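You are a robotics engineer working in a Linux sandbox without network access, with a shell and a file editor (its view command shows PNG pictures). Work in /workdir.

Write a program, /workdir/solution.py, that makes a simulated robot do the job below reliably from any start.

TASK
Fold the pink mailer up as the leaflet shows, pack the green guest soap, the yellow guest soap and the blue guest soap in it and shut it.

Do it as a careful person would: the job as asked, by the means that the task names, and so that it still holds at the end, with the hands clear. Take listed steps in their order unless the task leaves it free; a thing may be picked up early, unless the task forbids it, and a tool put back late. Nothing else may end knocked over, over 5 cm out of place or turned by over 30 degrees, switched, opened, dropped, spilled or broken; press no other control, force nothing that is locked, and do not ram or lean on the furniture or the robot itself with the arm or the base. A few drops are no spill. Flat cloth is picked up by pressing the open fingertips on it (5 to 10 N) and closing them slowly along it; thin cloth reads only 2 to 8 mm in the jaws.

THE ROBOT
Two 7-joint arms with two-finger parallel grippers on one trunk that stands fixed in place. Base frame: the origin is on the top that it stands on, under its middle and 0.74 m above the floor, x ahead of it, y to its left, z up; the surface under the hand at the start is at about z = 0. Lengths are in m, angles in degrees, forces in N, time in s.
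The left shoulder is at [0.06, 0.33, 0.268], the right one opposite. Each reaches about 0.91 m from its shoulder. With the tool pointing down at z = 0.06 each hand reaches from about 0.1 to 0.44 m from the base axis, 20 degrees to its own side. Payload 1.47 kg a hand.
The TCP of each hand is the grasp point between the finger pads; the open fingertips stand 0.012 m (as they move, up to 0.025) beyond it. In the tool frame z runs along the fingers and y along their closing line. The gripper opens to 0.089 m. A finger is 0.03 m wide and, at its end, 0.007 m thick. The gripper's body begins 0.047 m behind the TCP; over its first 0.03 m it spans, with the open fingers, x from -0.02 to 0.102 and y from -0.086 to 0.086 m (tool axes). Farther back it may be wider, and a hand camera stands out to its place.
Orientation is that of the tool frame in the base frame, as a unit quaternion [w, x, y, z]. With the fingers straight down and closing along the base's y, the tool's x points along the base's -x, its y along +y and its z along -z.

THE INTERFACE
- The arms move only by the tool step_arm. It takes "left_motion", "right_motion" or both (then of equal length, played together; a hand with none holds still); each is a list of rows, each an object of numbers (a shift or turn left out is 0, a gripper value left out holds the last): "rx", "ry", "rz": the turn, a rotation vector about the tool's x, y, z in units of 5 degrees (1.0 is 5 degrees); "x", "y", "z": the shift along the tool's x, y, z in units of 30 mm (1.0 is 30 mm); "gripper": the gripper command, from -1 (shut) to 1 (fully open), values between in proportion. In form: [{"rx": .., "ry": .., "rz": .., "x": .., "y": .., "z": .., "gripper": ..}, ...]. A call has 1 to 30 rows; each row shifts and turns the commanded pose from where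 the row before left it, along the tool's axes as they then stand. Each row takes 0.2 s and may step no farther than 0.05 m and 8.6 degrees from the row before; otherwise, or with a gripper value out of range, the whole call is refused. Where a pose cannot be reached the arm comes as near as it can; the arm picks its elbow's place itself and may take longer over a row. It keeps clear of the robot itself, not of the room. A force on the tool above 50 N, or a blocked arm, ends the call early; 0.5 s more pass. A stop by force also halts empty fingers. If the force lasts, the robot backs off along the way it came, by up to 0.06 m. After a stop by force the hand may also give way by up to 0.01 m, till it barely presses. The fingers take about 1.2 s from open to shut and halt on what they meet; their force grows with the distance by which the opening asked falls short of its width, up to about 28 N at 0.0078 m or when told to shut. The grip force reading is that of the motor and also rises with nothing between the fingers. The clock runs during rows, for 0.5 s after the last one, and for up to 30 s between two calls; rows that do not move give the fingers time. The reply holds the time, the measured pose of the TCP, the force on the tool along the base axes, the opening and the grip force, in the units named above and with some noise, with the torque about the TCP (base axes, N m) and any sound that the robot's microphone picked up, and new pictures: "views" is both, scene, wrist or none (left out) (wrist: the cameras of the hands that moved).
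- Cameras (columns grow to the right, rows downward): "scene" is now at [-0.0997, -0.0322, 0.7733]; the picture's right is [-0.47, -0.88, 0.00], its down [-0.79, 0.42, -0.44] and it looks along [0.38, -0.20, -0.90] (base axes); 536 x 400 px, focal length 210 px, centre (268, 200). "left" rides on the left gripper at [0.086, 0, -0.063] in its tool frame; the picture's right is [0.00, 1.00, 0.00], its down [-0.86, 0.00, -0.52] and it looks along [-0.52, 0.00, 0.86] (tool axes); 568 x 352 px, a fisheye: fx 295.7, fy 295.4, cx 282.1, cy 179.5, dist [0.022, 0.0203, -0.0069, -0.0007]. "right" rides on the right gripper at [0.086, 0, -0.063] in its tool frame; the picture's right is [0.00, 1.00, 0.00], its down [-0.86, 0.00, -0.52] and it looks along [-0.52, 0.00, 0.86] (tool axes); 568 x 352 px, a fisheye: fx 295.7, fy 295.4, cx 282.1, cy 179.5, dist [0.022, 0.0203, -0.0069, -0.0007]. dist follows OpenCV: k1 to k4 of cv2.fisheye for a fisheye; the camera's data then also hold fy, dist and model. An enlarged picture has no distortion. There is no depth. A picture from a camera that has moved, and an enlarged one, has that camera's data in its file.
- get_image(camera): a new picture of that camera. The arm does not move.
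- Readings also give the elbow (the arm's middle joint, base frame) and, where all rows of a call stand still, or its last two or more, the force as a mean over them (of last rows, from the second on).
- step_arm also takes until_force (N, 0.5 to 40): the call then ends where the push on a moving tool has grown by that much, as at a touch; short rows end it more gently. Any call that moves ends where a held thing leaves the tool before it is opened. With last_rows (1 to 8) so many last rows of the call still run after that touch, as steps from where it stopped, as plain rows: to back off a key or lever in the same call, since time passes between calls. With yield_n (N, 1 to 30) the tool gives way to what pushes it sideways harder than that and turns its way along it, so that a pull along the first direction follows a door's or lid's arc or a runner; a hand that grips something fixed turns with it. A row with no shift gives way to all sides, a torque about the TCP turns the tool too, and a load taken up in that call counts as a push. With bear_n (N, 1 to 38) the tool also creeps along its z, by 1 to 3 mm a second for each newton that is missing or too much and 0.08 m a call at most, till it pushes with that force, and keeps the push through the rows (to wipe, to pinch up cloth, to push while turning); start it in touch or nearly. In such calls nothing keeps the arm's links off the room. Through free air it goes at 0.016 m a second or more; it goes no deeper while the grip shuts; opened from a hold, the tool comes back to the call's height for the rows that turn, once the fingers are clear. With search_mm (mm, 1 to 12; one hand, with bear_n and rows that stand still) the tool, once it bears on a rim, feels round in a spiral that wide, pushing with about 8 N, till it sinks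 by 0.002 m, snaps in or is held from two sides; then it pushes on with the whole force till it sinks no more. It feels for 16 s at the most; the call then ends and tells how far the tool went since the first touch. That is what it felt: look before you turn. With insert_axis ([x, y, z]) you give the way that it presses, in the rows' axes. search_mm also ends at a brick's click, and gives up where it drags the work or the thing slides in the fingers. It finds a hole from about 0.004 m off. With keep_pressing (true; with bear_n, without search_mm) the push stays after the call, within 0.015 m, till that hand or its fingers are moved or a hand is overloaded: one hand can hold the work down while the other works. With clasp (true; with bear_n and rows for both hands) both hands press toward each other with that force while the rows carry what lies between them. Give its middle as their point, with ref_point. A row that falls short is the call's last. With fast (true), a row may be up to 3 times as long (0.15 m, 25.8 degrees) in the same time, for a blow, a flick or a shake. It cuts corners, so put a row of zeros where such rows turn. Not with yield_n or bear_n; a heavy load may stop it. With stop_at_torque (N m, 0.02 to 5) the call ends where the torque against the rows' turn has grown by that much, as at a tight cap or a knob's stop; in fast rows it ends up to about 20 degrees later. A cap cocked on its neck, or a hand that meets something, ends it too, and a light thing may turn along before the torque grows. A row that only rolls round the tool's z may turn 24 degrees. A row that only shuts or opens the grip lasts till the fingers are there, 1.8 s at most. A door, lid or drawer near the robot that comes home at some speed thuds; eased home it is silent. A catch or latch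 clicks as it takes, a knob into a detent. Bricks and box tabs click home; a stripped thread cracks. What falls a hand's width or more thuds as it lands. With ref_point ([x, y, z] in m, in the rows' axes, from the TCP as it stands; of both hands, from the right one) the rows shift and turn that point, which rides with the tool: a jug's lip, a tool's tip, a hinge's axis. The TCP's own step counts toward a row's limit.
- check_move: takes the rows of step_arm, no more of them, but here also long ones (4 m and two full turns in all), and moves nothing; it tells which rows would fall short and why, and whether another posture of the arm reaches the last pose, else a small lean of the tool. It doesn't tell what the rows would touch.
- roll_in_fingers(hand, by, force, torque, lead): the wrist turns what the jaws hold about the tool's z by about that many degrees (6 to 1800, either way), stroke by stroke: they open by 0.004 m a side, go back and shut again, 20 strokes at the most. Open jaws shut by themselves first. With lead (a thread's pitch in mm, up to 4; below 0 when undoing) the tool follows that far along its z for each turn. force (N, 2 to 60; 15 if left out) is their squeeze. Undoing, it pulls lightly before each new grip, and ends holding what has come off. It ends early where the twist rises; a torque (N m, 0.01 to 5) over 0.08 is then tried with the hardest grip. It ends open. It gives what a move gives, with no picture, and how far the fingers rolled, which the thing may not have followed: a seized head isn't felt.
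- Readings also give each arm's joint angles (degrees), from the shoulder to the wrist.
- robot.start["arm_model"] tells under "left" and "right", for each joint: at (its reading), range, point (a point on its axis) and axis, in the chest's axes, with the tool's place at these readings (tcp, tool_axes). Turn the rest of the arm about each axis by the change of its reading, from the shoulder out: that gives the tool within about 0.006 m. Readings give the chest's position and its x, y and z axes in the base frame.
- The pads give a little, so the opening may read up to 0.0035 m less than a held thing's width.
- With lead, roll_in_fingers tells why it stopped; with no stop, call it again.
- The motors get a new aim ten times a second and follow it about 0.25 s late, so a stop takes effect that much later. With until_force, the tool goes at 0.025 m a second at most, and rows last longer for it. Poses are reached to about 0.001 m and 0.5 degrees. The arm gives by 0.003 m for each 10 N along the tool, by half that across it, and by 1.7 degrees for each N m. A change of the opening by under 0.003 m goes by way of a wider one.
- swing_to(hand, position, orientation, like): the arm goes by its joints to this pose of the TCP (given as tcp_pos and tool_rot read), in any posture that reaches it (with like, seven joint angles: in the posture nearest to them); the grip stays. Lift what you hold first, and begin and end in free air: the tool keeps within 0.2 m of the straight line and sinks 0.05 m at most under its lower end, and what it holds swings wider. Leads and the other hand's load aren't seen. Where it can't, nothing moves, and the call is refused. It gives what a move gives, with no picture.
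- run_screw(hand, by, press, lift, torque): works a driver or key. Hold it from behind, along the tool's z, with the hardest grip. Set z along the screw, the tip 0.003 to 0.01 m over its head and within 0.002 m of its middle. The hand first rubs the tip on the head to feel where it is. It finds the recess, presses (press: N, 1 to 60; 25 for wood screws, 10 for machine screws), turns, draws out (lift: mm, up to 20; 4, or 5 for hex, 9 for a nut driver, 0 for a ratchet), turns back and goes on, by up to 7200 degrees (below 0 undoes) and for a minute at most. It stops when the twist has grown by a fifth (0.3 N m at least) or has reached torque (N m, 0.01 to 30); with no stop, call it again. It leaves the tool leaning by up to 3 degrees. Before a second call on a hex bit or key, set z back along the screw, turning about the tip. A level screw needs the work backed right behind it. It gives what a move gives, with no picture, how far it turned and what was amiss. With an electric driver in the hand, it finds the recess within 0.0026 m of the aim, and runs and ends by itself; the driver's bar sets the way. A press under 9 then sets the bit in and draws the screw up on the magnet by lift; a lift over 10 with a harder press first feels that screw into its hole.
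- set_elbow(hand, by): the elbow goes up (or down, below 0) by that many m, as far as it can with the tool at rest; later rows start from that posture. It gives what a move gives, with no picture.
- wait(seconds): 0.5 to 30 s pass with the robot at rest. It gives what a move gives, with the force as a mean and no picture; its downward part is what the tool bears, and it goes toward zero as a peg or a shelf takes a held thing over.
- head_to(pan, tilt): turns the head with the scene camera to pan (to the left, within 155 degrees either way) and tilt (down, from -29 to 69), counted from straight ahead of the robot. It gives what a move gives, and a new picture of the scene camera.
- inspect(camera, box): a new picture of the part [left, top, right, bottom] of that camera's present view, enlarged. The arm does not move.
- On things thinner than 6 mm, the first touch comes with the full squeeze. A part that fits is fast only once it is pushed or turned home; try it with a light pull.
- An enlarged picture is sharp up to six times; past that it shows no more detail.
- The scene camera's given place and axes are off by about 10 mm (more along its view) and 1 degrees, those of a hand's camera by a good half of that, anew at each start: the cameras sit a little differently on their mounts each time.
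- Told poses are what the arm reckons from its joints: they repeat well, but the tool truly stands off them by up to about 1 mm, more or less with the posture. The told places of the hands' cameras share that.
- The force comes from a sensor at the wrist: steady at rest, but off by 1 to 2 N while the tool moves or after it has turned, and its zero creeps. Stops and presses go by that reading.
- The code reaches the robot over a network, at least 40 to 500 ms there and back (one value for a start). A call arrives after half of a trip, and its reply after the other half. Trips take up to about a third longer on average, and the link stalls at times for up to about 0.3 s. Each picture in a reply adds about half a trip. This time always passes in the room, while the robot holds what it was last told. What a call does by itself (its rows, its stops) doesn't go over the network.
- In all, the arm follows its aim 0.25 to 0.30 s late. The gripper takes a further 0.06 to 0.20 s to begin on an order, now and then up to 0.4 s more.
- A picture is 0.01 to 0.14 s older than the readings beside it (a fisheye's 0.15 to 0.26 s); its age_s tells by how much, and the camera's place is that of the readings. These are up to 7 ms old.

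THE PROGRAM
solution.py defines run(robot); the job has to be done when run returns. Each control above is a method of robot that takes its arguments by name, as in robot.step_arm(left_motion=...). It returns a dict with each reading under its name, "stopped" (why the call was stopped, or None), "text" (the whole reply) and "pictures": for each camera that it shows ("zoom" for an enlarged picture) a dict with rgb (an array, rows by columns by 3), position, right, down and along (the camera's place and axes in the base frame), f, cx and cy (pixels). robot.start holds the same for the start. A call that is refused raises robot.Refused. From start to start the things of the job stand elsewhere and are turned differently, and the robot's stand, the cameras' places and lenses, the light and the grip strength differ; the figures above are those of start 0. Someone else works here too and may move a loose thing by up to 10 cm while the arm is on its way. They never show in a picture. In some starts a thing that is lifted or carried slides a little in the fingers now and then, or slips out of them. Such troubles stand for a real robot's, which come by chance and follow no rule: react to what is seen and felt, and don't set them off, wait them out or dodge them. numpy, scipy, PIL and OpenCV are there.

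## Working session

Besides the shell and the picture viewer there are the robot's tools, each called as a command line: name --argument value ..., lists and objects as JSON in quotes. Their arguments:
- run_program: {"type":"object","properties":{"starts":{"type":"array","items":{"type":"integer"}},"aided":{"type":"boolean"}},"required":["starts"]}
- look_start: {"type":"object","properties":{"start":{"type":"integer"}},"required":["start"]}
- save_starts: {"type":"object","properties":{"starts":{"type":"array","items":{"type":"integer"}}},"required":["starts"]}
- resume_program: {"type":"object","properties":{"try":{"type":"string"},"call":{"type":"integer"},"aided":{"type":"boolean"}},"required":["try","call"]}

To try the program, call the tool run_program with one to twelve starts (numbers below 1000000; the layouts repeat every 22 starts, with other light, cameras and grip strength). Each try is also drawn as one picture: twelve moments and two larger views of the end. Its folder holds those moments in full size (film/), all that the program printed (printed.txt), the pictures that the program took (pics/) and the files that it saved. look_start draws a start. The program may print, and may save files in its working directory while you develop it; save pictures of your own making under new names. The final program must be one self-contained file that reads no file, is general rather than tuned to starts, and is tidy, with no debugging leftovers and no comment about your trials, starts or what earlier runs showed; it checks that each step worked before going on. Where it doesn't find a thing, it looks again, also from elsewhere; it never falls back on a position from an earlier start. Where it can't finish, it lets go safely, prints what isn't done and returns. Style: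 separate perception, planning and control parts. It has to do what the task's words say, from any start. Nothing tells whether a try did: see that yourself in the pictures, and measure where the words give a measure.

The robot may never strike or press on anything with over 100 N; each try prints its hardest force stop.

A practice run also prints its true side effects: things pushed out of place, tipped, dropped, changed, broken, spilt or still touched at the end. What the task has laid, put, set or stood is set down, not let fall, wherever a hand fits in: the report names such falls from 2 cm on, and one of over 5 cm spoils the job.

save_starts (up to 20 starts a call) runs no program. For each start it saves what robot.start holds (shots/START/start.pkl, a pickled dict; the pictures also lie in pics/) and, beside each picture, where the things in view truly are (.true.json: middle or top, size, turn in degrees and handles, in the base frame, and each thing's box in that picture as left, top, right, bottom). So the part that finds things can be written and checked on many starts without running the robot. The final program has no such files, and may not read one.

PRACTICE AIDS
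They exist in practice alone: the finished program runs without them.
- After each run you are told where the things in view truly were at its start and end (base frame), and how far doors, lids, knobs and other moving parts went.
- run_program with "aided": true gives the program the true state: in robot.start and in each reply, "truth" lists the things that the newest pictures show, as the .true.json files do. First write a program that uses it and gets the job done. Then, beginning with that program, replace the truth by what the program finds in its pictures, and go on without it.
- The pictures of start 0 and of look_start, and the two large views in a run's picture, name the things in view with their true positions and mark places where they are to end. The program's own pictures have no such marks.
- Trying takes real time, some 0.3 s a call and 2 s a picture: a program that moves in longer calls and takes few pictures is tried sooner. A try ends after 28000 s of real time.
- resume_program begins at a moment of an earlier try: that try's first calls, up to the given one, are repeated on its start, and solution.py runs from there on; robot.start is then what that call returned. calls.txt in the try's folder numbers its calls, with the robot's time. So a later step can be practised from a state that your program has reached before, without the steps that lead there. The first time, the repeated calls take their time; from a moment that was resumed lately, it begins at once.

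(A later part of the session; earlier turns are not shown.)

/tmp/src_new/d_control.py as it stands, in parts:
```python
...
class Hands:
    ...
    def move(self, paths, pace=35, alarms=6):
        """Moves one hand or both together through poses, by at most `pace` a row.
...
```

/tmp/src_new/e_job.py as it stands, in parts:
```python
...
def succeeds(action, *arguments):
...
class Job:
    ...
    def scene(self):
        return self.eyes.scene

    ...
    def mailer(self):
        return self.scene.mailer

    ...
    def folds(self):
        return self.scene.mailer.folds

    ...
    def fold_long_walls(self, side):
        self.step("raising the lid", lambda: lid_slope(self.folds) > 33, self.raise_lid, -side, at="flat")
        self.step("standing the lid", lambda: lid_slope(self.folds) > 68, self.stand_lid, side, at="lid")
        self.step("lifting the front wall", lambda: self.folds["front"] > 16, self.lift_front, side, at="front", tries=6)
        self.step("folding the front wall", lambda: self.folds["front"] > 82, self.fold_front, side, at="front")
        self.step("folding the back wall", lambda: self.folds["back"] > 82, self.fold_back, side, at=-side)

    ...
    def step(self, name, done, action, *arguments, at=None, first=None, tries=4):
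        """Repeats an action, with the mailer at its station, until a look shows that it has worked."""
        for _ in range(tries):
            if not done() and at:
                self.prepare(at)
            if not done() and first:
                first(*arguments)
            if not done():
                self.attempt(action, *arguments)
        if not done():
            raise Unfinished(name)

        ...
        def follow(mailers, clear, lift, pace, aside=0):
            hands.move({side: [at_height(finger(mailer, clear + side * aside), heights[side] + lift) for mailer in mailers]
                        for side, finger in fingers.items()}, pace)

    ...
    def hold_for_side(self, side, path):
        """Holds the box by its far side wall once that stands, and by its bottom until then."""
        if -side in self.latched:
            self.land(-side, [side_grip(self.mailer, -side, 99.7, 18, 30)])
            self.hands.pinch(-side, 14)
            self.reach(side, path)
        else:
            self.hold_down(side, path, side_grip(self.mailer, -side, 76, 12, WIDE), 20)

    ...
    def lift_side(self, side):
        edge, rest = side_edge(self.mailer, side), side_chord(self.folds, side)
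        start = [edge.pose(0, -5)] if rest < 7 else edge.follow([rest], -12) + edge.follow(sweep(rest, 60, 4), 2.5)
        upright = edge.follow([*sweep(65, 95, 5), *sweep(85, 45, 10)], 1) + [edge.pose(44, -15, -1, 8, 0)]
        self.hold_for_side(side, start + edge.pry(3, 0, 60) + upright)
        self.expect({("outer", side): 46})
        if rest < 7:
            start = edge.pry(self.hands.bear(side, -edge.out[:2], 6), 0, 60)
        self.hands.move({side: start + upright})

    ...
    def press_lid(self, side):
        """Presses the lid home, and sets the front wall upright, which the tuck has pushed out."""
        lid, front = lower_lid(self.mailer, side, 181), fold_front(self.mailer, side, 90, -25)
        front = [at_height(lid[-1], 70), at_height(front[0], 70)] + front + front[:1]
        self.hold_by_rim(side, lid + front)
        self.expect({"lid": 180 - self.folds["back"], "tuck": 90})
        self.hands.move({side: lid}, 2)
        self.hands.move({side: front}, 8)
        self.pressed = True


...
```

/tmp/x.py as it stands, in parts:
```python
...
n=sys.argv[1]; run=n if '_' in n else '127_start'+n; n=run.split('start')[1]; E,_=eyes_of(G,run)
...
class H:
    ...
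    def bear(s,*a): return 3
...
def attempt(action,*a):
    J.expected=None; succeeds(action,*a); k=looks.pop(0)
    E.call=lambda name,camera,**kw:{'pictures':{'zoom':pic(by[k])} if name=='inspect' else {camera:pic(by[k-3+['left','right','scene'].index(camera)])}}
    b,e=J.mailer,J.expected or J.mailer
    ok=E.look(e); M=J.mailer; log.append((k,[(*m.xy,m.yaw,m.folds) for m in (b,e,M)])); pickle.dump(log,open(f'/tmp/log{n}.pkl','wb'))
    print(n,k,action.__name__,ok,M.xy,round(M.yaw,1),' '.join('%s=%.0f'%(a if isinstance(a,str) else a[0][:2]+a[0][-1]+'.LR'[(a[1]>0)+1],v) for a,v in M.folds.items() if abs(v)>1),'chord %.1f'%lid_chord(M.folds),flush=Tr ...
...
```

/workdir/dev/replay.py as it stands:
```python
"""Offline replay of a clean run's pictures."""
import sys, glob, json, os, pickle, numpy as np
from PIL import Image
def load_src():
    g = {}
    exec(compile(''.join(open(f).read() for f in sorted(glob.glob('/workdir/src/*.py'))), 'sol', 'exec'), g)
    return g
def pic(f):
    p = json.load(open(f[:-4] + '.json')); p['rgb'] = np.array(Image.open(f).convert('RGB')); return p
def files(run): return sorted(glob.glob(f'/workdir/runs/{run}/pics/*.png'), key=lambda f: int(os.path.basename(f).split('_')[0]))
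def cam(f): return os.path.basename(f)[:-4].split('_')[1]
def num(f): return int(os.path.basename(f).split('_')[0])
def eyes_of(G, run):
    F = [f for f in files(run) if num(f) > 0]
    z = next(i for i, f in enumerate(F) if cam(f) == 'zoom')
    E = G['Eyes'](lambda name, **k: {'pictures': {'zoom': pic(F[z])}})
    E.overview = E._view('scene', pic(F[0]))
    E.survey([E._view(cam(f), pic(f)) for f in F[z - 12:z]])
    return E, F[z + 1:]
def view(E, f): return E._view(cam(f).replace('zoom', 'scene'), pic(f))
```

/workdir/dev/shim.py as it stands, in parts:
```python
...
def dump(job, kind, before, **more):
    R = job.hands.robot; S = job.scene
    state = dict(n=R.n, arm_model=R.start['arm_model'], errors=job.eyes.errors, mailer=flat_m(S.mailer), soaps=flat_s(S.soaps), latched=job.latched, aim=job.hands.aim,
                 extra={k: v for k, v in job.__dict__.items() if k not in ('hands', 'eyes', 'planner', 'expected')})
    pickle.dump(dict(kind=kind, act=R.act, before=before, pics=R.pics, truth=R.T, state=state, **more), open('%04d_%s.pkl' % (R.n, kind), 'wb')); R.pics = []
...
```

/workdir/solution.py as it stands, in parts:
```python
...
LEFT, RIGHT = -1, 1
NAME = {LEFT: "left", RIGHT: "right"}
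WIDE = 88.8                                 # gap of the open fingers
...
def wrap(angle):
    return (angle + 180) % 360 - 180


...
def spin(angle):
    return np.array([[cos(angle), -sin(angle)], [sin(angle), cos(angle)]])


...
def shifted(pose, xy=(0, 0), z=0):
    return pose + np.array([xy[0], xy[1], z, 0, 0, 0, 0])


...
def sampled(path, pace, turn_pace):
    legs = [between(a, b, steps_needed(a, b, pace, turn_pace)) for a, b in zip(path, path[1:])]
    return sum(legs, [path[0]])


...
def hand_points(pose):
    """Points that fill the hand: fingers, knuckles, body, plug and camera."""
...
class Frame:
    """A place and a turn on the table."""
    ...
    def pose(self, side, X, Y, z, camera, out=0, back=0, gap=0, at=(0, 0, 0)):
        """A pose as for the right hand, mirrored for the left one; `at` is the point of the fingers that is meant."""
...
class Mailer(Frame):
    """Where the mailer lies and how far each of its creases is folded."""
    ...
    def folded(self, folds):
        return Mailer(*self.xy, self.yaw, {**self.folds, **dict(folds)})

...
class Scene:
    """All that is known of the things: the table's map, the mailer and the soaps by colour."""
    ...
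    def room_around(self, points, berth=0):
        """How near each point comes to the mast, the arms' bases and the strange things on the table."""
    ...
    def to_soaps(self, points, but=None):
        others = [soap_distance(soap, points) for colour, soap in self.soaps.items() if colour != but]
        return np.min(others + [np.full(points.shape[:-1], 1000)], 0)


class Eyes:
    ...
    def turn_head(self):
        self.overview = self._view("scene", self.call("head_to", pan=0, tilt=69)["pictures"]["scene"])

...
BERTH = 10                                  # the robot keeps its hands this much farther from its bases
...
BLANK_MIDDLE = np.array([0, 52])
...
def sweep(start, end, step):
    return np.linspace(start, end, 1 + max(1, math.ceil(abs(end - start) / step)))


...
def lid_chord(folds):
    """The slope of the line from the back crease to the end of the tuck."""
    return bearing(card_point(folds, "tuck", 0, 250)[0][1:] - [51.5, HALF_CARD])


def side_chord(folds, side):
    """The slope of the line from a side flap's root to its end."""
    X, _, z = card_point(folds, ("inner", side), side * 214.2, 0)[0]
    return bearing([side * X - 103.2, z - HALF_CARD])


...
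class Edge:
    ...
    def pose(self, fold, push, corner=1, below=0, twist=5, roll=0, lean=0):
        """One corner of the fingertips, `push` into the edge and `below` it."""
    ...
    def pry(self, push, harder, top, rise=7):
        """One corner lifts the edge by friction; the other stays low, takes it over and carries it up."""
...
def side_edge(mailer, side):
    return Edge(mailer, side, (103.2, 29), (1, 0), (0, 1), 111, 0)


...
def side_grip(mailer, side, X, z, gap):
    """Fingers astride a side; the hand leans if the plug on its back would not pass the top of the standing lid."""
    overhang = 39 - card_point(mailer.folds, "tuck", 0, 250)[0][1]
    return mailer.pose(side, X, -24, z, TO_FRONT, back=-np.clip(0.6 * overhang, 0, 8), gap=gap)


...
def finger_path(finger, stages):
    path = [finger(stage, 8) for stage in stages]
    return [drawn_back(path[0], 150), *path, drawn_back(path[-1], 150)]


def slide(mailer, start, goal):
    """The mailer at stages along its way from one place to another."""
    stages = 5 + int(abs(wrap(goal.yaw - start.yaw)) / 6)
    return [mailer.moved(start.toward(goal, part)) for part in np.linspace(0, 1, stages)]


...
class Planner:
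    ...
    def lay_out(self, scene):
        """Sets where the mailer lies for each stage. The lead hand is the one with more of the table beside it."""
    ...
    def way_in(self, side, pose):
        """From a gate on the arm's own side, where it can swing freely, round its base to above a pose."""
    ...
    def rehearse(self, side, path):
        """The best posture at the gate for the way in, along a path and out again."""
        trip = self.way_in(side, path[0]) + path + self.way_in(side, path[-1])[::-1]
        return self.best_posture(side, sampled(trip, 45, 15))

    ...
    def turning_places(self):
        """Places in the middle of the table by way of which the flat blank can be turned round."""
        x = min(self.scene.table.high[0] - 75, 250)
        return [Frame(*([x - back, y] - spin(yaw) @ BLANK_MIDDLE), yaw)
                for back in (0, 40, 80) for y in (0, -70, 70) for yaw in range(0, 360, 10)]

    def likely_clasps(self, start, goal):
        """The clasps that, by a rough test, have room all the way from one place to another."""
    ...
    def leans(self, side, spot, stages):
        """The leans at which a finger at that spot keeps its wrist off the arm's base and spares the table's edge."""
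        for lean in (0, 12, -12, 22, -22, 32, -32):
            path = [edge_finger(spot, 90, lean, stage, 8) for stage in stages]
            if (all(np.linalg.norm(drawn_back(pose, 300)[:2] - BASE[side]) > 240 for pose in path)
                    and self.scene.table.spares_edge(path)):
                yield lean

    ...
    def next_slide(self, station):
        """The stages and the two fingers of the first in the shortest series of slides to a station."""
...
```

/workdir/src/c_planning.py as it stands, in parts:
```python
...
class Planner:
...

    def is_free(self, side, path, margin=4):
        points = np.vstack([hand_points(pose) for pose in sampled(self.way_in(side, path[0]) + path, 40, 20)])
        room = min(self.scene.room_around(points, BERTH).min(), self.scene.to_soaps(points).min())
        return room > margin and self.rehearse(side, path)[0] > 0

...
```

View /tmp/a.png

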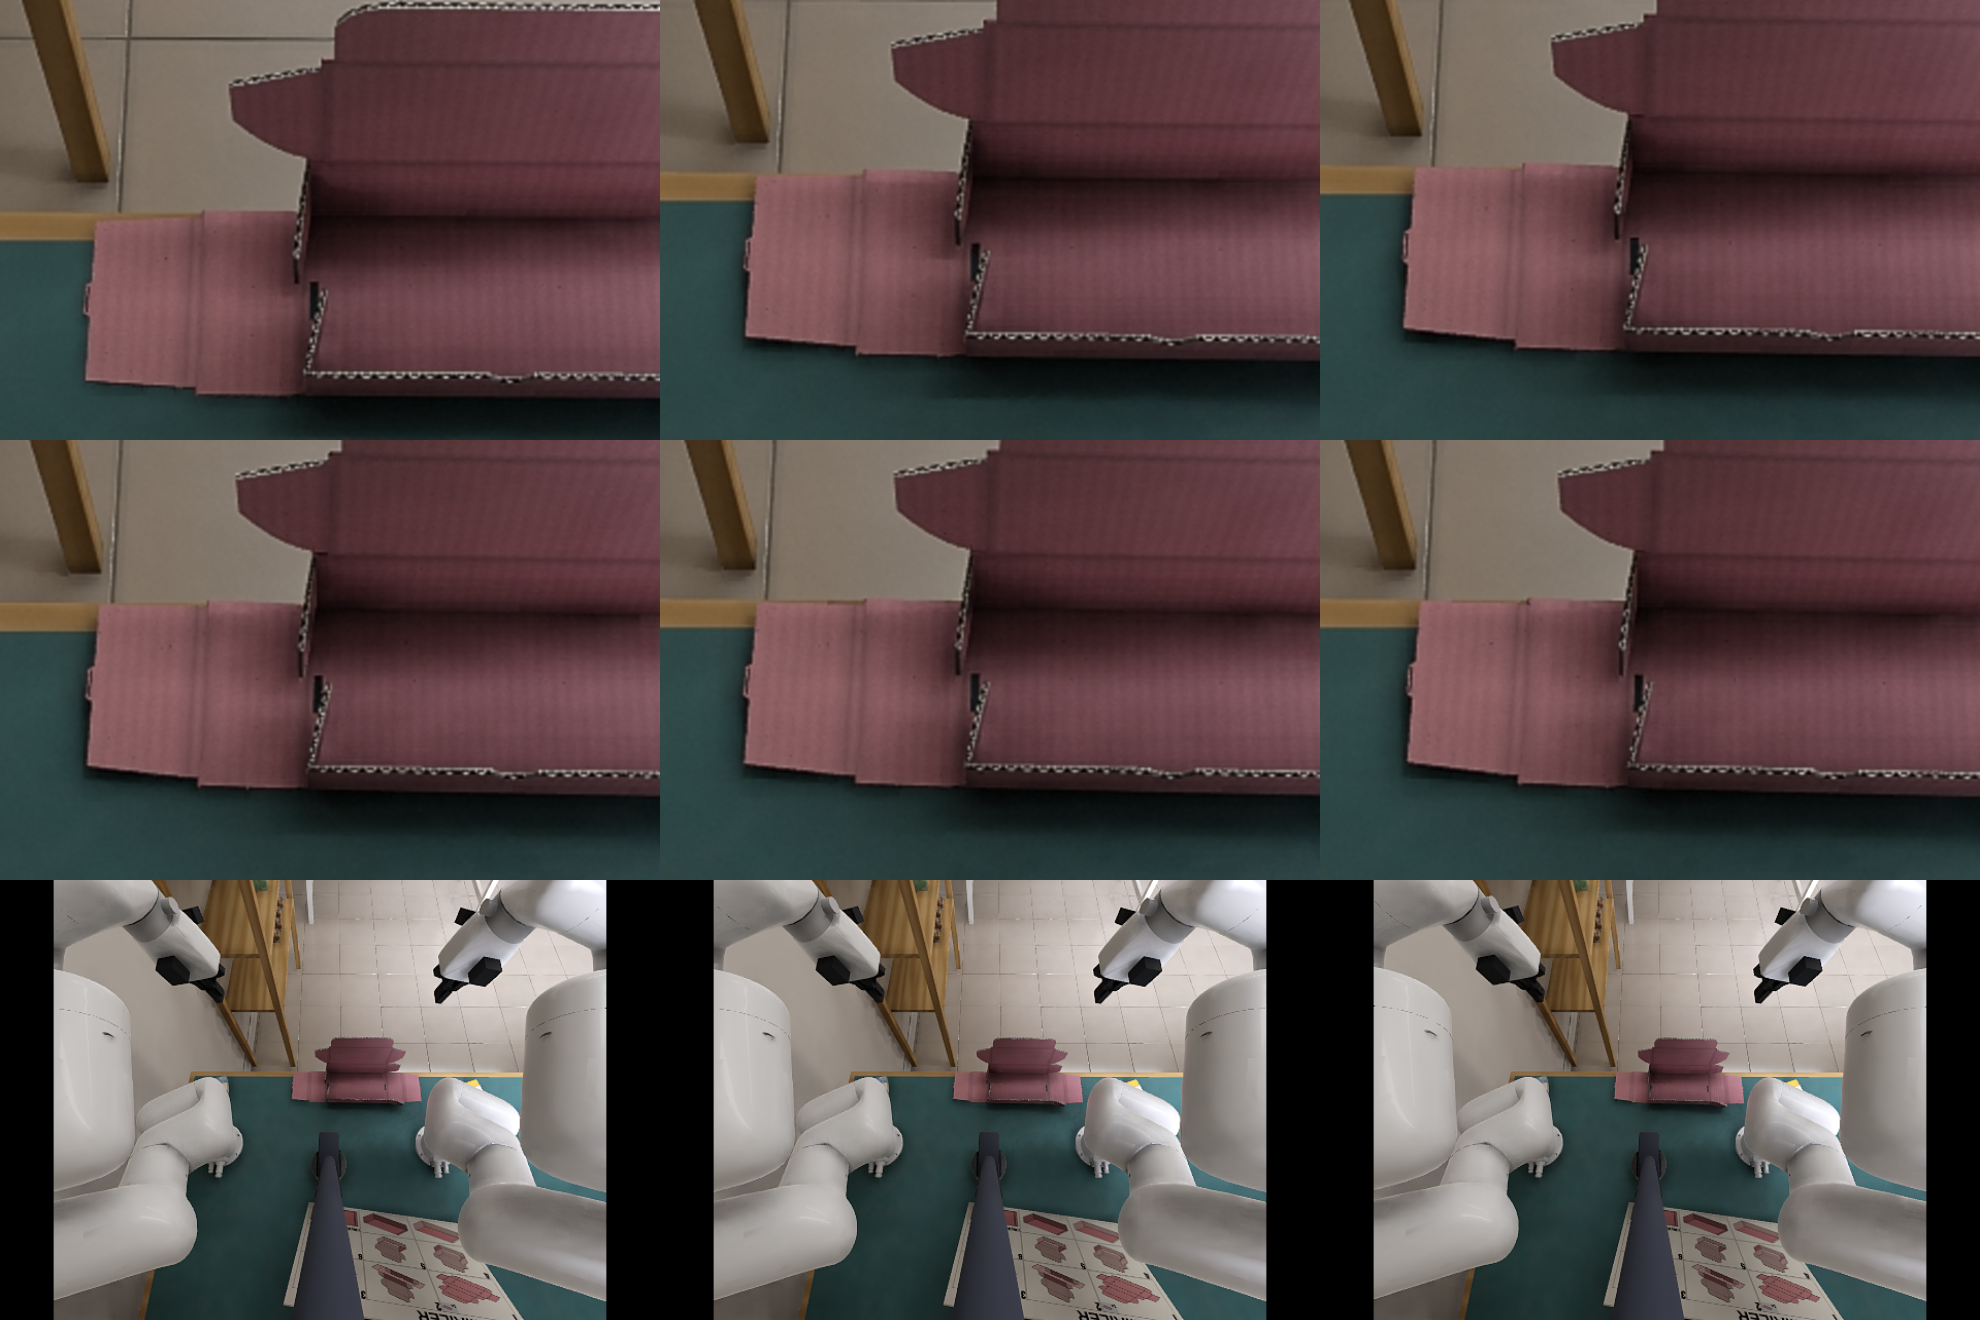

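```bash
cd /workdir && pkill -f /tmp/x.py; python3 - <<'E'
import sys; sys.path.insert(0,'dev'); from ed import *
sub('e','lambda: self.folds["back"] > 82, self.fold_back','lambda: lid_chord(self.folds) > 87, self.fold_back')
sub('e','''        for _ in range(tries):
            if not done() and at:''','''        for self.retries in range(tries):
            if not done() and at:''')
sub('e','''        edge, rest = side_edge(self.mailer, side), side_chord(self.folds, side)
        start = [edge.pose(0, -5)] if rest < 7 else edge.follow([rest], -12) + edge.follow(sweep(rest, 60, 4), 2.5)
''','''        """Pries the side flap up; where it has slipped off before, the finger pushes deeper into its edge."""
        edge, rest, harder = side_edge(self.mailer, side), side_chord(self.folds, side), min(4, 1.5 * self.retries)
        start = ([edge.pose(0, -5)] if rest < 7
                 else edge.follow([rest], -12) + edge.follow(sweep(rest, 60, 4), 2.5 + harder))
''')
sub('e','edge.pry(self.hands.bear(side, -edge.out[:2], 6), 0, 60)','edge.pry(self.hands.bear(side, -edge.out[:2], 6), harder, 60)')
sub('e','side_grip(self.mailer, -side, 76, 12, WIDE), 20)','side_grip(self.mailer, -side, 76, 12, WIDE), 27 if self.retries else 20)')
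sub('e','''        self.hands.move({side: lid}, 2)
        self.hands.move({side: front}, 8)
''','''        self.hands.move({side: [pose for pose in lid if pose[2] > lid[-1][2] + 4] + [shifted(lid[-1], z=4)]}, 2)
        succeeds(self.hands.move, {side: lid[-1]}, 0.4)         # a lid that stops the finger can go no lower
        self.hands.move({side: front}, 8)
''')
E
sed -n '/^class Job/,/def scene/p' src/e_job.py; sed -n '/^def succeeds/,/^class Job/p' src/e_job.py; sed -n '/def _timed/,/def move/p' src/d_control.py; sed -n '/^class Hands/,/def call/p' src/d_control.py
sed -i '0,/^    @property/s//@@X\n    @property/' src/e_job.py; python3 - <<'E'
s=open('/workdir/src/e_job.py').read().replace('\n\n@@X\n','\n        self.retries = 0                        # how often the step in hand has been tried in vain\n\n'); assert '@@X' not in s
open('/workdir/src/e_job.py','w').write(s)
E
cat > /tmp/mk.py <<'E'
import sys,base64,zlib; sys.path.insert(0,'dev')
from replay import *
G=load_src(); E,_=eyes_of(G,'127_start93')
st=base64.b64encode(zlib.compress(pickle.dumps((E.errors,E.scene.table.__dict__))))
open('/tmp/st93.txt','w').write('\nSTATE=%r\n'%st)
E
OMP_NUM_THREADS=1 python3 /tmp/mk.py
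cat > /tmp/tail93.py <<'E'
def run(robot):
    import pickle,base64,zlib
    J=Job(robot); E=J.eyes; E.errors,t=pickle.loads(zlib.decompress(base64.b64decode(STATE)))
    T=object.__new__(Table); T.__dict__=t
    ears={(e,s):-11 for e in('front ear','back ear') for s in NAME}
    M=Mailer(246,-92,-90.5).folded({'back':85,'lid':8,'front':81,**ears,('front ear',LEFT):101,('back ear',LEFT):88})
    E.scene=Scene(T,M); E.turn_head(); J.planner.lay_out(E.scene)
    def show(n):
        M=J.mailer; print(n,M.xy.round(1),round(M.yaw,1),{a:round(float(v)) for a,v in M.folds.items() if abs(v)>1})
    J.attempt(show,'start'); show('look')
    real=J.hands.call
    def call(name,**k):
        r=real(name,**k)
        if name=='step_arm' and r['right_tcp_pos'][2]<0.03: print('  ',[len(v) for v in k.values()],np.round(np.array(r['left_tcp_pos'])*1000,1),r['left_wrist_force'],r['right_wrist_force'])
        return r
    J.hands.call=call
    for J.retries in (1,2,3):
        J.attempt(J.lift_side,LEFT); show(J.retries)
        if side_chord(J.folds,LEFT)>36: break
E
cat src/*.py /tmp/st93.txt /tmp/tail93.py > solution.py; python3 -c "import ast;ast.parse(open('solution.py').read())"
cat > /tmp/y.py <<'E'
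src=open('/tmp/x.py').read().split('try: J.run')[0]; exec(src)
J.attempt(J.park_one,['blue']); P=J.planner; S=P.scene; st=P.stations['flat']; print(st.xy,P.low,P.high,{c:s.xy for c,s in S.soaps.items()})
pickle.dump((S.table.__dict__,{c:(*s.xy,s.yaw) for c,s in S.soaps.items()},(*S.mailer.xy,S.mailer.yaw,S.mailer.folds)),open('/tmp/s93.pkl','wb'))
def tr(name):
    t=time.time()
    try: s,_=P.next_slide(st); print(name,'ok',s[-1].xy,s[-1].yaw,round(time.time()-t),flush=True)
    except Trouble as e: print(name,e,round(time.time()-t),flush=True)
tr('plain'); x=min(S.table.high[0]-75,250)
for backs,ys in (((20,60),(-35,35)),((0,40,80),(-35,35)),((-15,20),(0,-70,70)),((0,40),(-105,105))):
    P.turning_places=lambda:[Frame(*([x-b,y]-spin(yaw)@BLANK_MIDDLE),yaw) for b in backs for y in ys for yaw in range(5,360,10)]; tr((backs,ys))
del P.turning_places
M=S.mailer; n=0
for g in P.turning_places():
    if abs(wrap(g.yaw-M.yaw))<85:
        for sp in P.likely_clasps(M,g):
            stg=slide(M,M,g); L=[list(P.leans(s,p,stg)) for s,p in zip(NAME,sp)]; o=[]
            if all(L):
              for s,p,l in zip(NAME,sp,L):
                b=[]
                for lean,c in itertools.product(l,(90,-90)):
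                    path=finger_path(functools.partial(edge_finger,p,c,lean),stg); pts=np.vstack([hand_points(q) for q in sampled(P.way_in(s,path[0])+path,40,20)])
                    b.append((round(float(min(S.room_around(pts,BERTH).min(),S.to_soaps(pts).min())-4),1),round(float(P.rehearse(s,path)[0]),1)))
                o.append(max(b,key=min))
            print(g.xy,g.yaw,sp.tolist(),[len(l) for l in L],o,flush=True)
E
(OMP_NUM_THREADS=1 timeout 400 python3 /tmp/y.py 93 > /tmp/y93 2>&1 &)
```

```text
class Job:
    def __init__(self, robot):
        self.hands = Hands(robot)
        self.eyes = Eyes(self.hands.call)
        self.planner = Planner(robot.start)
        self.expected, self.at_work = None, []
        self.latched, self.filled, self.pressed = set(), [], False

    @property
    def scene(self):
def succeeds(action, *arguments):
    try:
        action(*arguments)
    except Trouble as trouble:
        print(f"{action.__name__.replace('_', ' ')}: {trouble}")
        return False
    return True


class Job:
    def _timed(self, paths, pace):
        """The poses row by row. The arms lag and would cut a sharp corner, so they rest there."""
        paths = {side: np.vstack([self.aim[side], path]) for side, path in paths.items()}
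        rows, speed = {side: [] for side in paths}, None
        for leg in range(1, max(map(len, paths.values()))):
            ends = {side: path[np.minimum([leg - 1, leg], len(path) - 1)] for side, path in paths.items()}
            steps = max(steps_needed(a, b, pace) for a, b in ends.values())
            before, speed = speed, np.array([b[:3] - a[:3] for a, b in ends.values()]) / steps
            corner = leg > 1 and np.linalg.norm(speed - before) > 12
            for side, (a, b) in ends.items():
                rows[side] += [a] * (2 if corner else 0) + between(a, b, steps)
        return rows

    def move(self, paths, pace=35, alarms=6):
class Hands:
    """Drives both hands by poses, and keeps track of what they were last told."""

    def __init__(self, robot):
        self.robot, self.last = robot, robot.start
        self.aim = {side: self.measured(side) for side in NAME}
        self.heard, self.busy = "", LEFT

    def call(self, name, **arguments):
```

resume_program --try "127_start93" --call 528

```text
start 93: the program ran to its end; ended at 1379 s after 62 calls; force stops 0; side effects: none; picture: runs/128_start93/film.png
truly, at the start (base frame, m): pink mailer middle [0.141, -0.133, 0.002], turned 71.0 degrees; green guest soap middle [0.072, -0.49, 0.01], turned -75.0 degrees; pink mailer inside top [0.137, -0.131, 0.003], turned 71.0 degrees; yellow guest soap middle [0.227, -0.483, 0.01], turned -163.0 degrees; blue guest soap middle [0.11, 0.125, 0.01], turned -66.0 degrees; pink mailer right front ear middle [0.252, -0.041, 0.002], turned to -0.0 degrees (shut 90.0, open 0.0); pink mailer right inner wall middle [0.201, 0.046, 0.002], turned to -0.0 degrees (shut 90.0, open 0.0); pink mailer right wall top middle [0.192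, 0.019, 0.002], turned to -0.0 degrees (shut 90.0, open 0.0); pink mailer right outer wall middle [0.182, -0.01, 0.002], turned to -0.0 degrees (shut 90.0, open 0.0); pink mailer front wall middle [0.215, -0.158, 0.002], turned to 0.0 degrees (shut 90.0, open 0.0); coffee soap bar middle [-0.128, -0.58, 0.029], turned 88.0 degrees; pink mailer right back ear middle [0.107, 0.007, 0.002], turned to 0.0 degrees (shut 90.0, open 0.0); pink mailer left front ear middle [0.175, -0.273, 0.002], turned to -0.0 degrees (shut 90.0, open 0.0); pink mailer back wall middle [0.067, -0.108, 0.002], turned to -0.0 degrees (shut 90.0, open 0.0)
truly, at the end (base frame, m): pink mailer middle [0.242, -0.096, 0.002], turned -91.0 degrees; green guest soap middle [0.072, -0.49, 0.01], turned -75.0 degrees; pink mailer inside top [0.246, -0.096, 0.003], turned -91.0 degrees; yellow guest soap middle [0.227, -0.483, 0.01], turned -163.0 degrees; blue guest soap middle [0.237, 0.361, 0.01], turned 10.0 degrees; pink mailer tuck flap middle [0.294, -0.097, 0.177], turned to 0.3 degrees (shut 90.0, open 0.0); pink mailer right lid wing middle [0.295, -0.208, 0.105], turned to 0.0 degrees (shut 90.0, open 0.0); pink mailer lid middle [0.297, -0.097, 0.104], turned to 7.1 degrees (shut 90.0, open 0.0); pink mailer right back ear middle [0.298, -0.219, 0.026], turned to -9.6 degrees (shut 90.0, open 0.0); pink mailer left lid wing middle [0.298, 0.014, 0.105], turned to 0.1 degrees (shut 90.0, open 0.0); pink mailer left inner wall middle [0.245, 0.071, 0.059], turned to 1.3 degrees (shut 90.0, open 0.0); pink mailer right front ear middle [0.18, -0.217, 0.025], turned to -10.6 degrees (shut 90.0, open 0.0); pink mailer back wall middle [0.296, -0.097, 0.028], turned to 85.0 degrees (shut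 90.0, open 0.0); pink mailer right wall top middle [0.24, -0.256, 0.002], turned to 0.3 degrees (shut 90.0, open 0.0); pink mailer right outer wall middle [0.24, -0.226, 0.002], turned to -0.0 degrees (shut 90.0, open 0.0); pink mailer right inner wall middle [0.24, -0.285, 0.002], turned to -0.0 degrees (shut 90.0, open 0.0)
truly, parts that move: pink mailer right front ear turns from 90 (shut) to 0 (open) degrees: -0 at the start, -24.1 to 3.4 on the way, -10.6 at the end; pink mailer right inner wall turns from 90 (shut) to 0 (open) degrees: -0 at the start, -0 to -0 on the way, -0 at the end; pink mailer right wall top turns from 90 (shut) to 0 (open) degrees: -0 at the start, -0 to 0.3 on the way, 0.3 at the end; pink mailer right outer wall turns from 90 (shut) to 0 (open) degrees: -0 at the start, -0 to 0.3 on the way, -0 at the end; pink mailer front wall turns from 90 (shut) to 0 (open) degrees: 0 at the start, 0 to 144.8 on the way, 79.2 at the end; pink mailer right back ear turns from 90 (shut) to 0 (open) degrees: 0 at the start, -22.2 to 0.1 on the way, -9.6 at the end; pink mailer left front ear turns from 90 (shut) to 0 (open) degrees: -0 at the start, -24.1 to 172 on the way, 101 at the end; pink mailer back wall turns from 90 (shut) to 0 (open) degrees: -0 at the start, -0 to 145.6 on the way, 85 at the end
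start [246. -92.] -90.5 {'front': 81, 'back': 85, 'lid': 8, ('front ear', -1): 101, ('back ear', -1): 88, ('front ear', 1): -11, ('back ear', 1): -11}
look [245.8 -92.3] -90.5 {'front': 82, 'back': 83, 'lid': 12, ('front ear', -1): 101, ('back ear', -1): 88, ('front ear', 1): -11, ('back ear', 1): -11}
   [4] [302.7 245.1 354. ] [1.4, -0.5, -1.1] [0.2, 0.7, 0.5]
   [13] [302.7 245.2 353.9] [1.3, -0.6, -1.2] [-3.8, -2.3, 13.8]
   [4] [302.6 245.2 353.9] [1.4, -0.8, -1.1] [-0.9, -1.7, 26.0]
   [1] [302.6 245.2 353.9] [1.4, -0.8, -1.1] [-1.6, -0.2, 25.7]
   [6] [277.2 134.  274.3] [-0.2, 0.4, -0.2] [-1.8, -1.0, 26.6]
   [7] [277.3 134.2  34.6] [0.3, 0.2, 0.2] [-1.4, -0.2, 26.1]
   [15] [277.8 134.3  24.3] [-1.8, 2.1, 6.6] [-1.0, -0.5, 25.8]
   [5] [277.9 132.9  24.5] [2.7, 16.9, 7.7] [-1.0, -1.8, 26.4]
   [30] [267.7  27.3 132.1] [-0.1, 0.2, 0.0] [-0.8, -4.4, 28.6]
   [15] [276.7 112.8  93.7] [0.1, 0.6, 0.0] [-0.8, -3.8, 26.8]
   [10] [276.4 113.6 274.1] [0.6, 0.3, 0.1] [-0.7, -3.9, 28.1]
   [9] [335.3 282.3 273.8] [0.8, 0.1, -0.5] [-0.8, -3.9, 27.2]
1 [243.4 -94.9] -90.7 {'front': 81, 'back': 83, 'lid': 12, ('front ear', -1): 101, ('back ear', -1): 89, ('outer', -1): 7, ('front ear', 1): -11, ('back ear', 1): -10}
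   [4] [302.5 245.1 353.5] [1.5, -0.7, -1.2] [-0.1, 0.8, 0.4]
   [13] [302.5 245.1 353.5] [1.5, -0.7, -1.1] [-3.8, -1.9, 14.1]
   [3] [302.4 245.2 353.5] [1.5, -0.5, -1.1] [-1.9, -0.5, 24.1]
   [1] [302.4 245.2 353.5] [1.4, -0.6, -1.1] [-0.4, -1.4, 26.5]
   [6] [275.3 131.3 274.3] [0.1, 0.5, 0.2] [-0.2, -0.8, 25.8]
   [7] [275.  132.3  34. ] [-0.2, 0.6, -0.1] [-0.6, -1.7, 26.7]
   [1] [276.  131.1  35.2] [0.3, 0.6, 0.4] [-0.4, -1.0, 26.5]
   [15] [276.6 130.5  24.5] [-1.2, 1.8, 6.6] [-0.5, -1.3, 26.7]
   [5] [276.5 126.   24.6] [2.2, 8.2, 2.4] [-0.4, -1.3, 26.5]
   [30] [265.1  25.  133. ] [0.5, 1.0, 0.2] [-0.5, -2.4, 27.4]
   [15] [275.4 109.5  94.5] [0.4, 0.3, 0.0] [-0.2, -2.1, 26.3]
   [10] [273.7 111.4 274.7] [0.1, 0.8, -0.1] [-0.8, -1.8, 27.5]
   [9] [335.2 282.  274.5] [0.7, -0.2, -0.3] [-0.4, -2.2, 27.0]
2 [241.8 -96. ] -90.8 {'front': 82, 'back': 83, 'lid': 11, ('front ear', -1): 101, ('back ear', -1): 89, ('outer', -1): 44, ('front ear', 1): -11, ('back ear', 1): -10}
```

```bash
cd /workdir && cat src/*.py > solution.py; head -40 /tmp/y93 | cut -c1-200
```

```text
93 30 none True [ 140.8 -132.7] 71.5 topL=134 chord 0.1
93 54 park_one True [ 140.7 -132.8] 71.5 topL=134 chord 0.6
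[105. -10.] [-260. -894.] [590. 498.] {'green': array([  72.5, -489.5]), 'yellow': array([ 227.5, -483. ]), 'blue': array([237.5, 359.5])}
plain there is no room to slide the blank 8
((20, 60), (-35, 35)) there is no room to slide the blank 4
((0, 40, 80), (-35, 35)) there is no room to slide the blank 5
((-15, 20), (0, -70, 70)) there is no room to slide the blank 8
((0, 40), (-105, 105)) there is no room to slide the blank 6
[231. -45.] 30.0 [[147.0, -77.0, 180.0], [-147.0, -77.0, 0.0]] [7, 0] []
[238.4 -39.8] 40.0 [[147.0, -77.0, 180.0], [-147.0, -77.0, 0.0]] [7, 0] []
[244.8 -33.4] 50.0 [[147.0, -77.0, 180.0], [-147.0, -77.0, 0.0]] [7, 1] [(109.0, 30.0), (-0.0, 23.0)]
[250. -26.] 60.0 [[147.0, -77.0, 180.0], [-147.0, -77.0, 0.0]] [7, 1] [(109.0, 30.0), (-0.0, 21.0)]
[253.9 -17.8] 70.0 [[147.0, -77.0, 180.0], [-147.0, -77.0, 0.0]] [7, 1] [(109.0, 30.0), (-0.0, 17.0)]
[256.2  -9. ] 80.0 [[147.0, -77.0, 180.0], [-147.0, -77.0, 0.0]] [6, 1] [(109.0, 30.0), (-0.0, 17.0)]
[257.  -0.] 90.0 [[147.0, -77.0, 180.0], [-147.0, -77.0, 0.0]] [6, 1] [(109.0, 30.0), (-0.0, 17.0)]
[256.2   9. ] 100.0 [[147.0, -77.0, 180.0], [-147.0, -77.0, 0.0]] [5, 1] [(109.0, 30.0), (-0.0, 18.8)]
[253.9  17.8] 110.0 [[147.0, -77.0, 180.0], [-147.0, -77.0, 0.0]] [4, 1] [(82.7, 30.0), (-0.0, 8.3)]
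[250.  26.] 120.0 [[147.0, -77.0, 180.0], [-147.0, -77.0, 0.0]] [3, 1] [(60.7, 30.0), (-0.0, 4.1)]
[244.8  33.4] 130.0 [[147.0, -77.0, 180.0], [-147.0, -77.0, 0.0]] [1, 1] [(37.4, 26.0), (-26.3, -40.4)]
[238.4  39.8] 140.0 [[147.0, -77.0, 180.0], [-147.0, -77.0, 0.0]] [0, 1] []
[231.  45.] 150.0 [[147.0, -77.0, 180.0], [-147.0, -77.0, 0.0]] [1, 1] [(-21.7, -40.3), (-26.3, -40.5)]
[ 238.4 -109.8] 40.0 [[147.0, -77.0, 180.0], [-147.0, -77.0, 0.0]] [7, 0] []
[ 244.8 -103.4] 50.0 [[147.0, -77.0, 180.0], [-147.0, -77.0, 0.0]] [7, 1] [(109.0, 30.0), (-0.0, 23.0)]
[250. -96.] 60.0 [[147.0, -77.0, 180.0], [-147.0, -77.0, 0.0]] [7, 1] [(109.0, 30.0), (-0.0, 23.0)]
[253.9 -87.8] 70.0 [[147.0, -77.0, 180.0], [-147.0, -77.0, 0.0]] [7, 1] [(109.0, 30.0), (-0.0, 17.0)]
[256.2 -79. ] 80.0 [[147.0, -77.0, 180.0], [-147.0, -77.0, 0.0]] [7, 1] [(109.0, 30.0), (-0.0, 17.0)]
[257. -70.] 90.0 [[147.0, -77.0, 180.0], [-147.0, -77.0, 0.0]] [7, 1] [(109.0, 30.0), (-0.0, 17.0)]
[256.2 -61. ] 100.0 [[147.0, -77.0, 180.0], [-147.0, -77.0, 0.0]] [7, 1] [(109.0, 30.0), (-0.0, 17.0)]
[253.9 -52.2] 110.0 [[147.0, -77.0, 180.0], [-147.0, -77.0, 0.0]] [4, 1] [(109.0, 30.0), (-0.0, 8.3)]
[250. -44.] 120.0 [[147.0, -77.0, 180.0], [-147.0, -77.0, 0.0]] [7, 1] [(94.0, 30.0), (-0.0, 4.1)]
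[244.8 -36.6] 130.0 [[147.0, -77.0, 180.0], [-147.0, -77.0, 0.0]] [6, 1] [(72.0, 30.0), (-0.0, 10.0)]
[238.4 -30.2] 140.0 [[147.0, -77.0, 180.0], [-147.0, -77.0, 0.0]] [3, 1] [(3.4, -14.5), (-0.0, 18.8)]
[231. -25.] 150.0 [[147.0, -77.0, 180.0], [-147.0, -77.0, 0.0]] [3, 1] [(-2.8, -14.9), (-0.0, 17.0)]
[222.8  21.1] 20.0 [[147.0, -77.0, 180.0], [-147.0, -77.0, 0.0]] [7, 0] []
[231.  25.] 30.0 [[147.0, -77.0, 180.0], [-147.0, -77.0, 0.0]] [7, 0] []
[238.4  30.2] 40.0 [[147.0, -77.0, 180.0], [-147.0, -77.0, 0.0]] [7, 0] []
[244.8  36.6] 50.0 [[147.0, -77.0, 180.0], [-147.0, -77.0, 0.0]] [7, 1] [(109.0, 30.0), (-0.0, 22.4)]
[250.  44.] 60.0 [[147.0, -77.0, 180.0], [-147.0, -77.0, 0.0]] [6, 1] [(109.0, 30.0), (-0.0, 17.0)]
[253.9  52.2] 70.0 [[147.0, -77.0, 180.0], [-147.0, -77.0, 0.0]] [6, 1] [(109.0, 30.0), (-0.0, 17.0)]
[256.2  61. ] 80.0 [[147.0, -77.0, 180.0], [-147.0, -77.0, 0.0]] [5, 1] [(109.0, 30.0), (-0.0, 17.0)]
```

```bash
cd /workdir && pkill -f /tmp/y.py; sed -i 's/min(4, 1.5 \* self.retries)/min(4, 3 * self.retries)/' src/e_job.py && sed -i 's/def is_free(self, side, path, margin=4)/def is_free(self, side, path, margin=3)/' src/c_planning.py && cat src/*.py > solution.py && python3 -c "import solution" && awk 'length>125' solution.py | wc -l; diff -r keep/src_127 src | grep '^>' ; cp -r src keep/src_129
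```

```text
0
>     def is_free(self, side, path, margin=3):
>         self.retries = 0                        # how often the step in hand has been tried in vain
>         self.step("folding the back wall", lambda: lid_chord(self.folds) > 87, self.fold_back, side, at=-side)
>         for self.retries in range(tries):
>             self.hold_down(side, path, side_grip(self.mailer, -side, 76, 12, WIDE), 27 if self.retries else 20)
>         """Pries the side flap up; where it has slipped off before, the finger pushes deeper into its edge."""
>         edge, rest, harder = side_edge(self.mailer, side), side_chord(self.folds, side), min(4, 3 * self.retries)
>         start = ([edge.pose(0, -5)] if rest < 7
>                  else edge.follow([rest], -12) + edge.follow(sweep(rest, 60, 4), 2.5 + harder))
>             start = edge.pry(self.hands.bear(side, -edge.out[:2], 6), harder, 60)
>         self.hands.move({side: [pose for pose in lid if pose[2] > lid[-1][2] + 4] + [shifted(lid[-1], z=4)]}, 2)
>         succeeds(self.hands.move, {side: lid[-1]}, 0.4)         # a lid that stops the finger can go no lower
```

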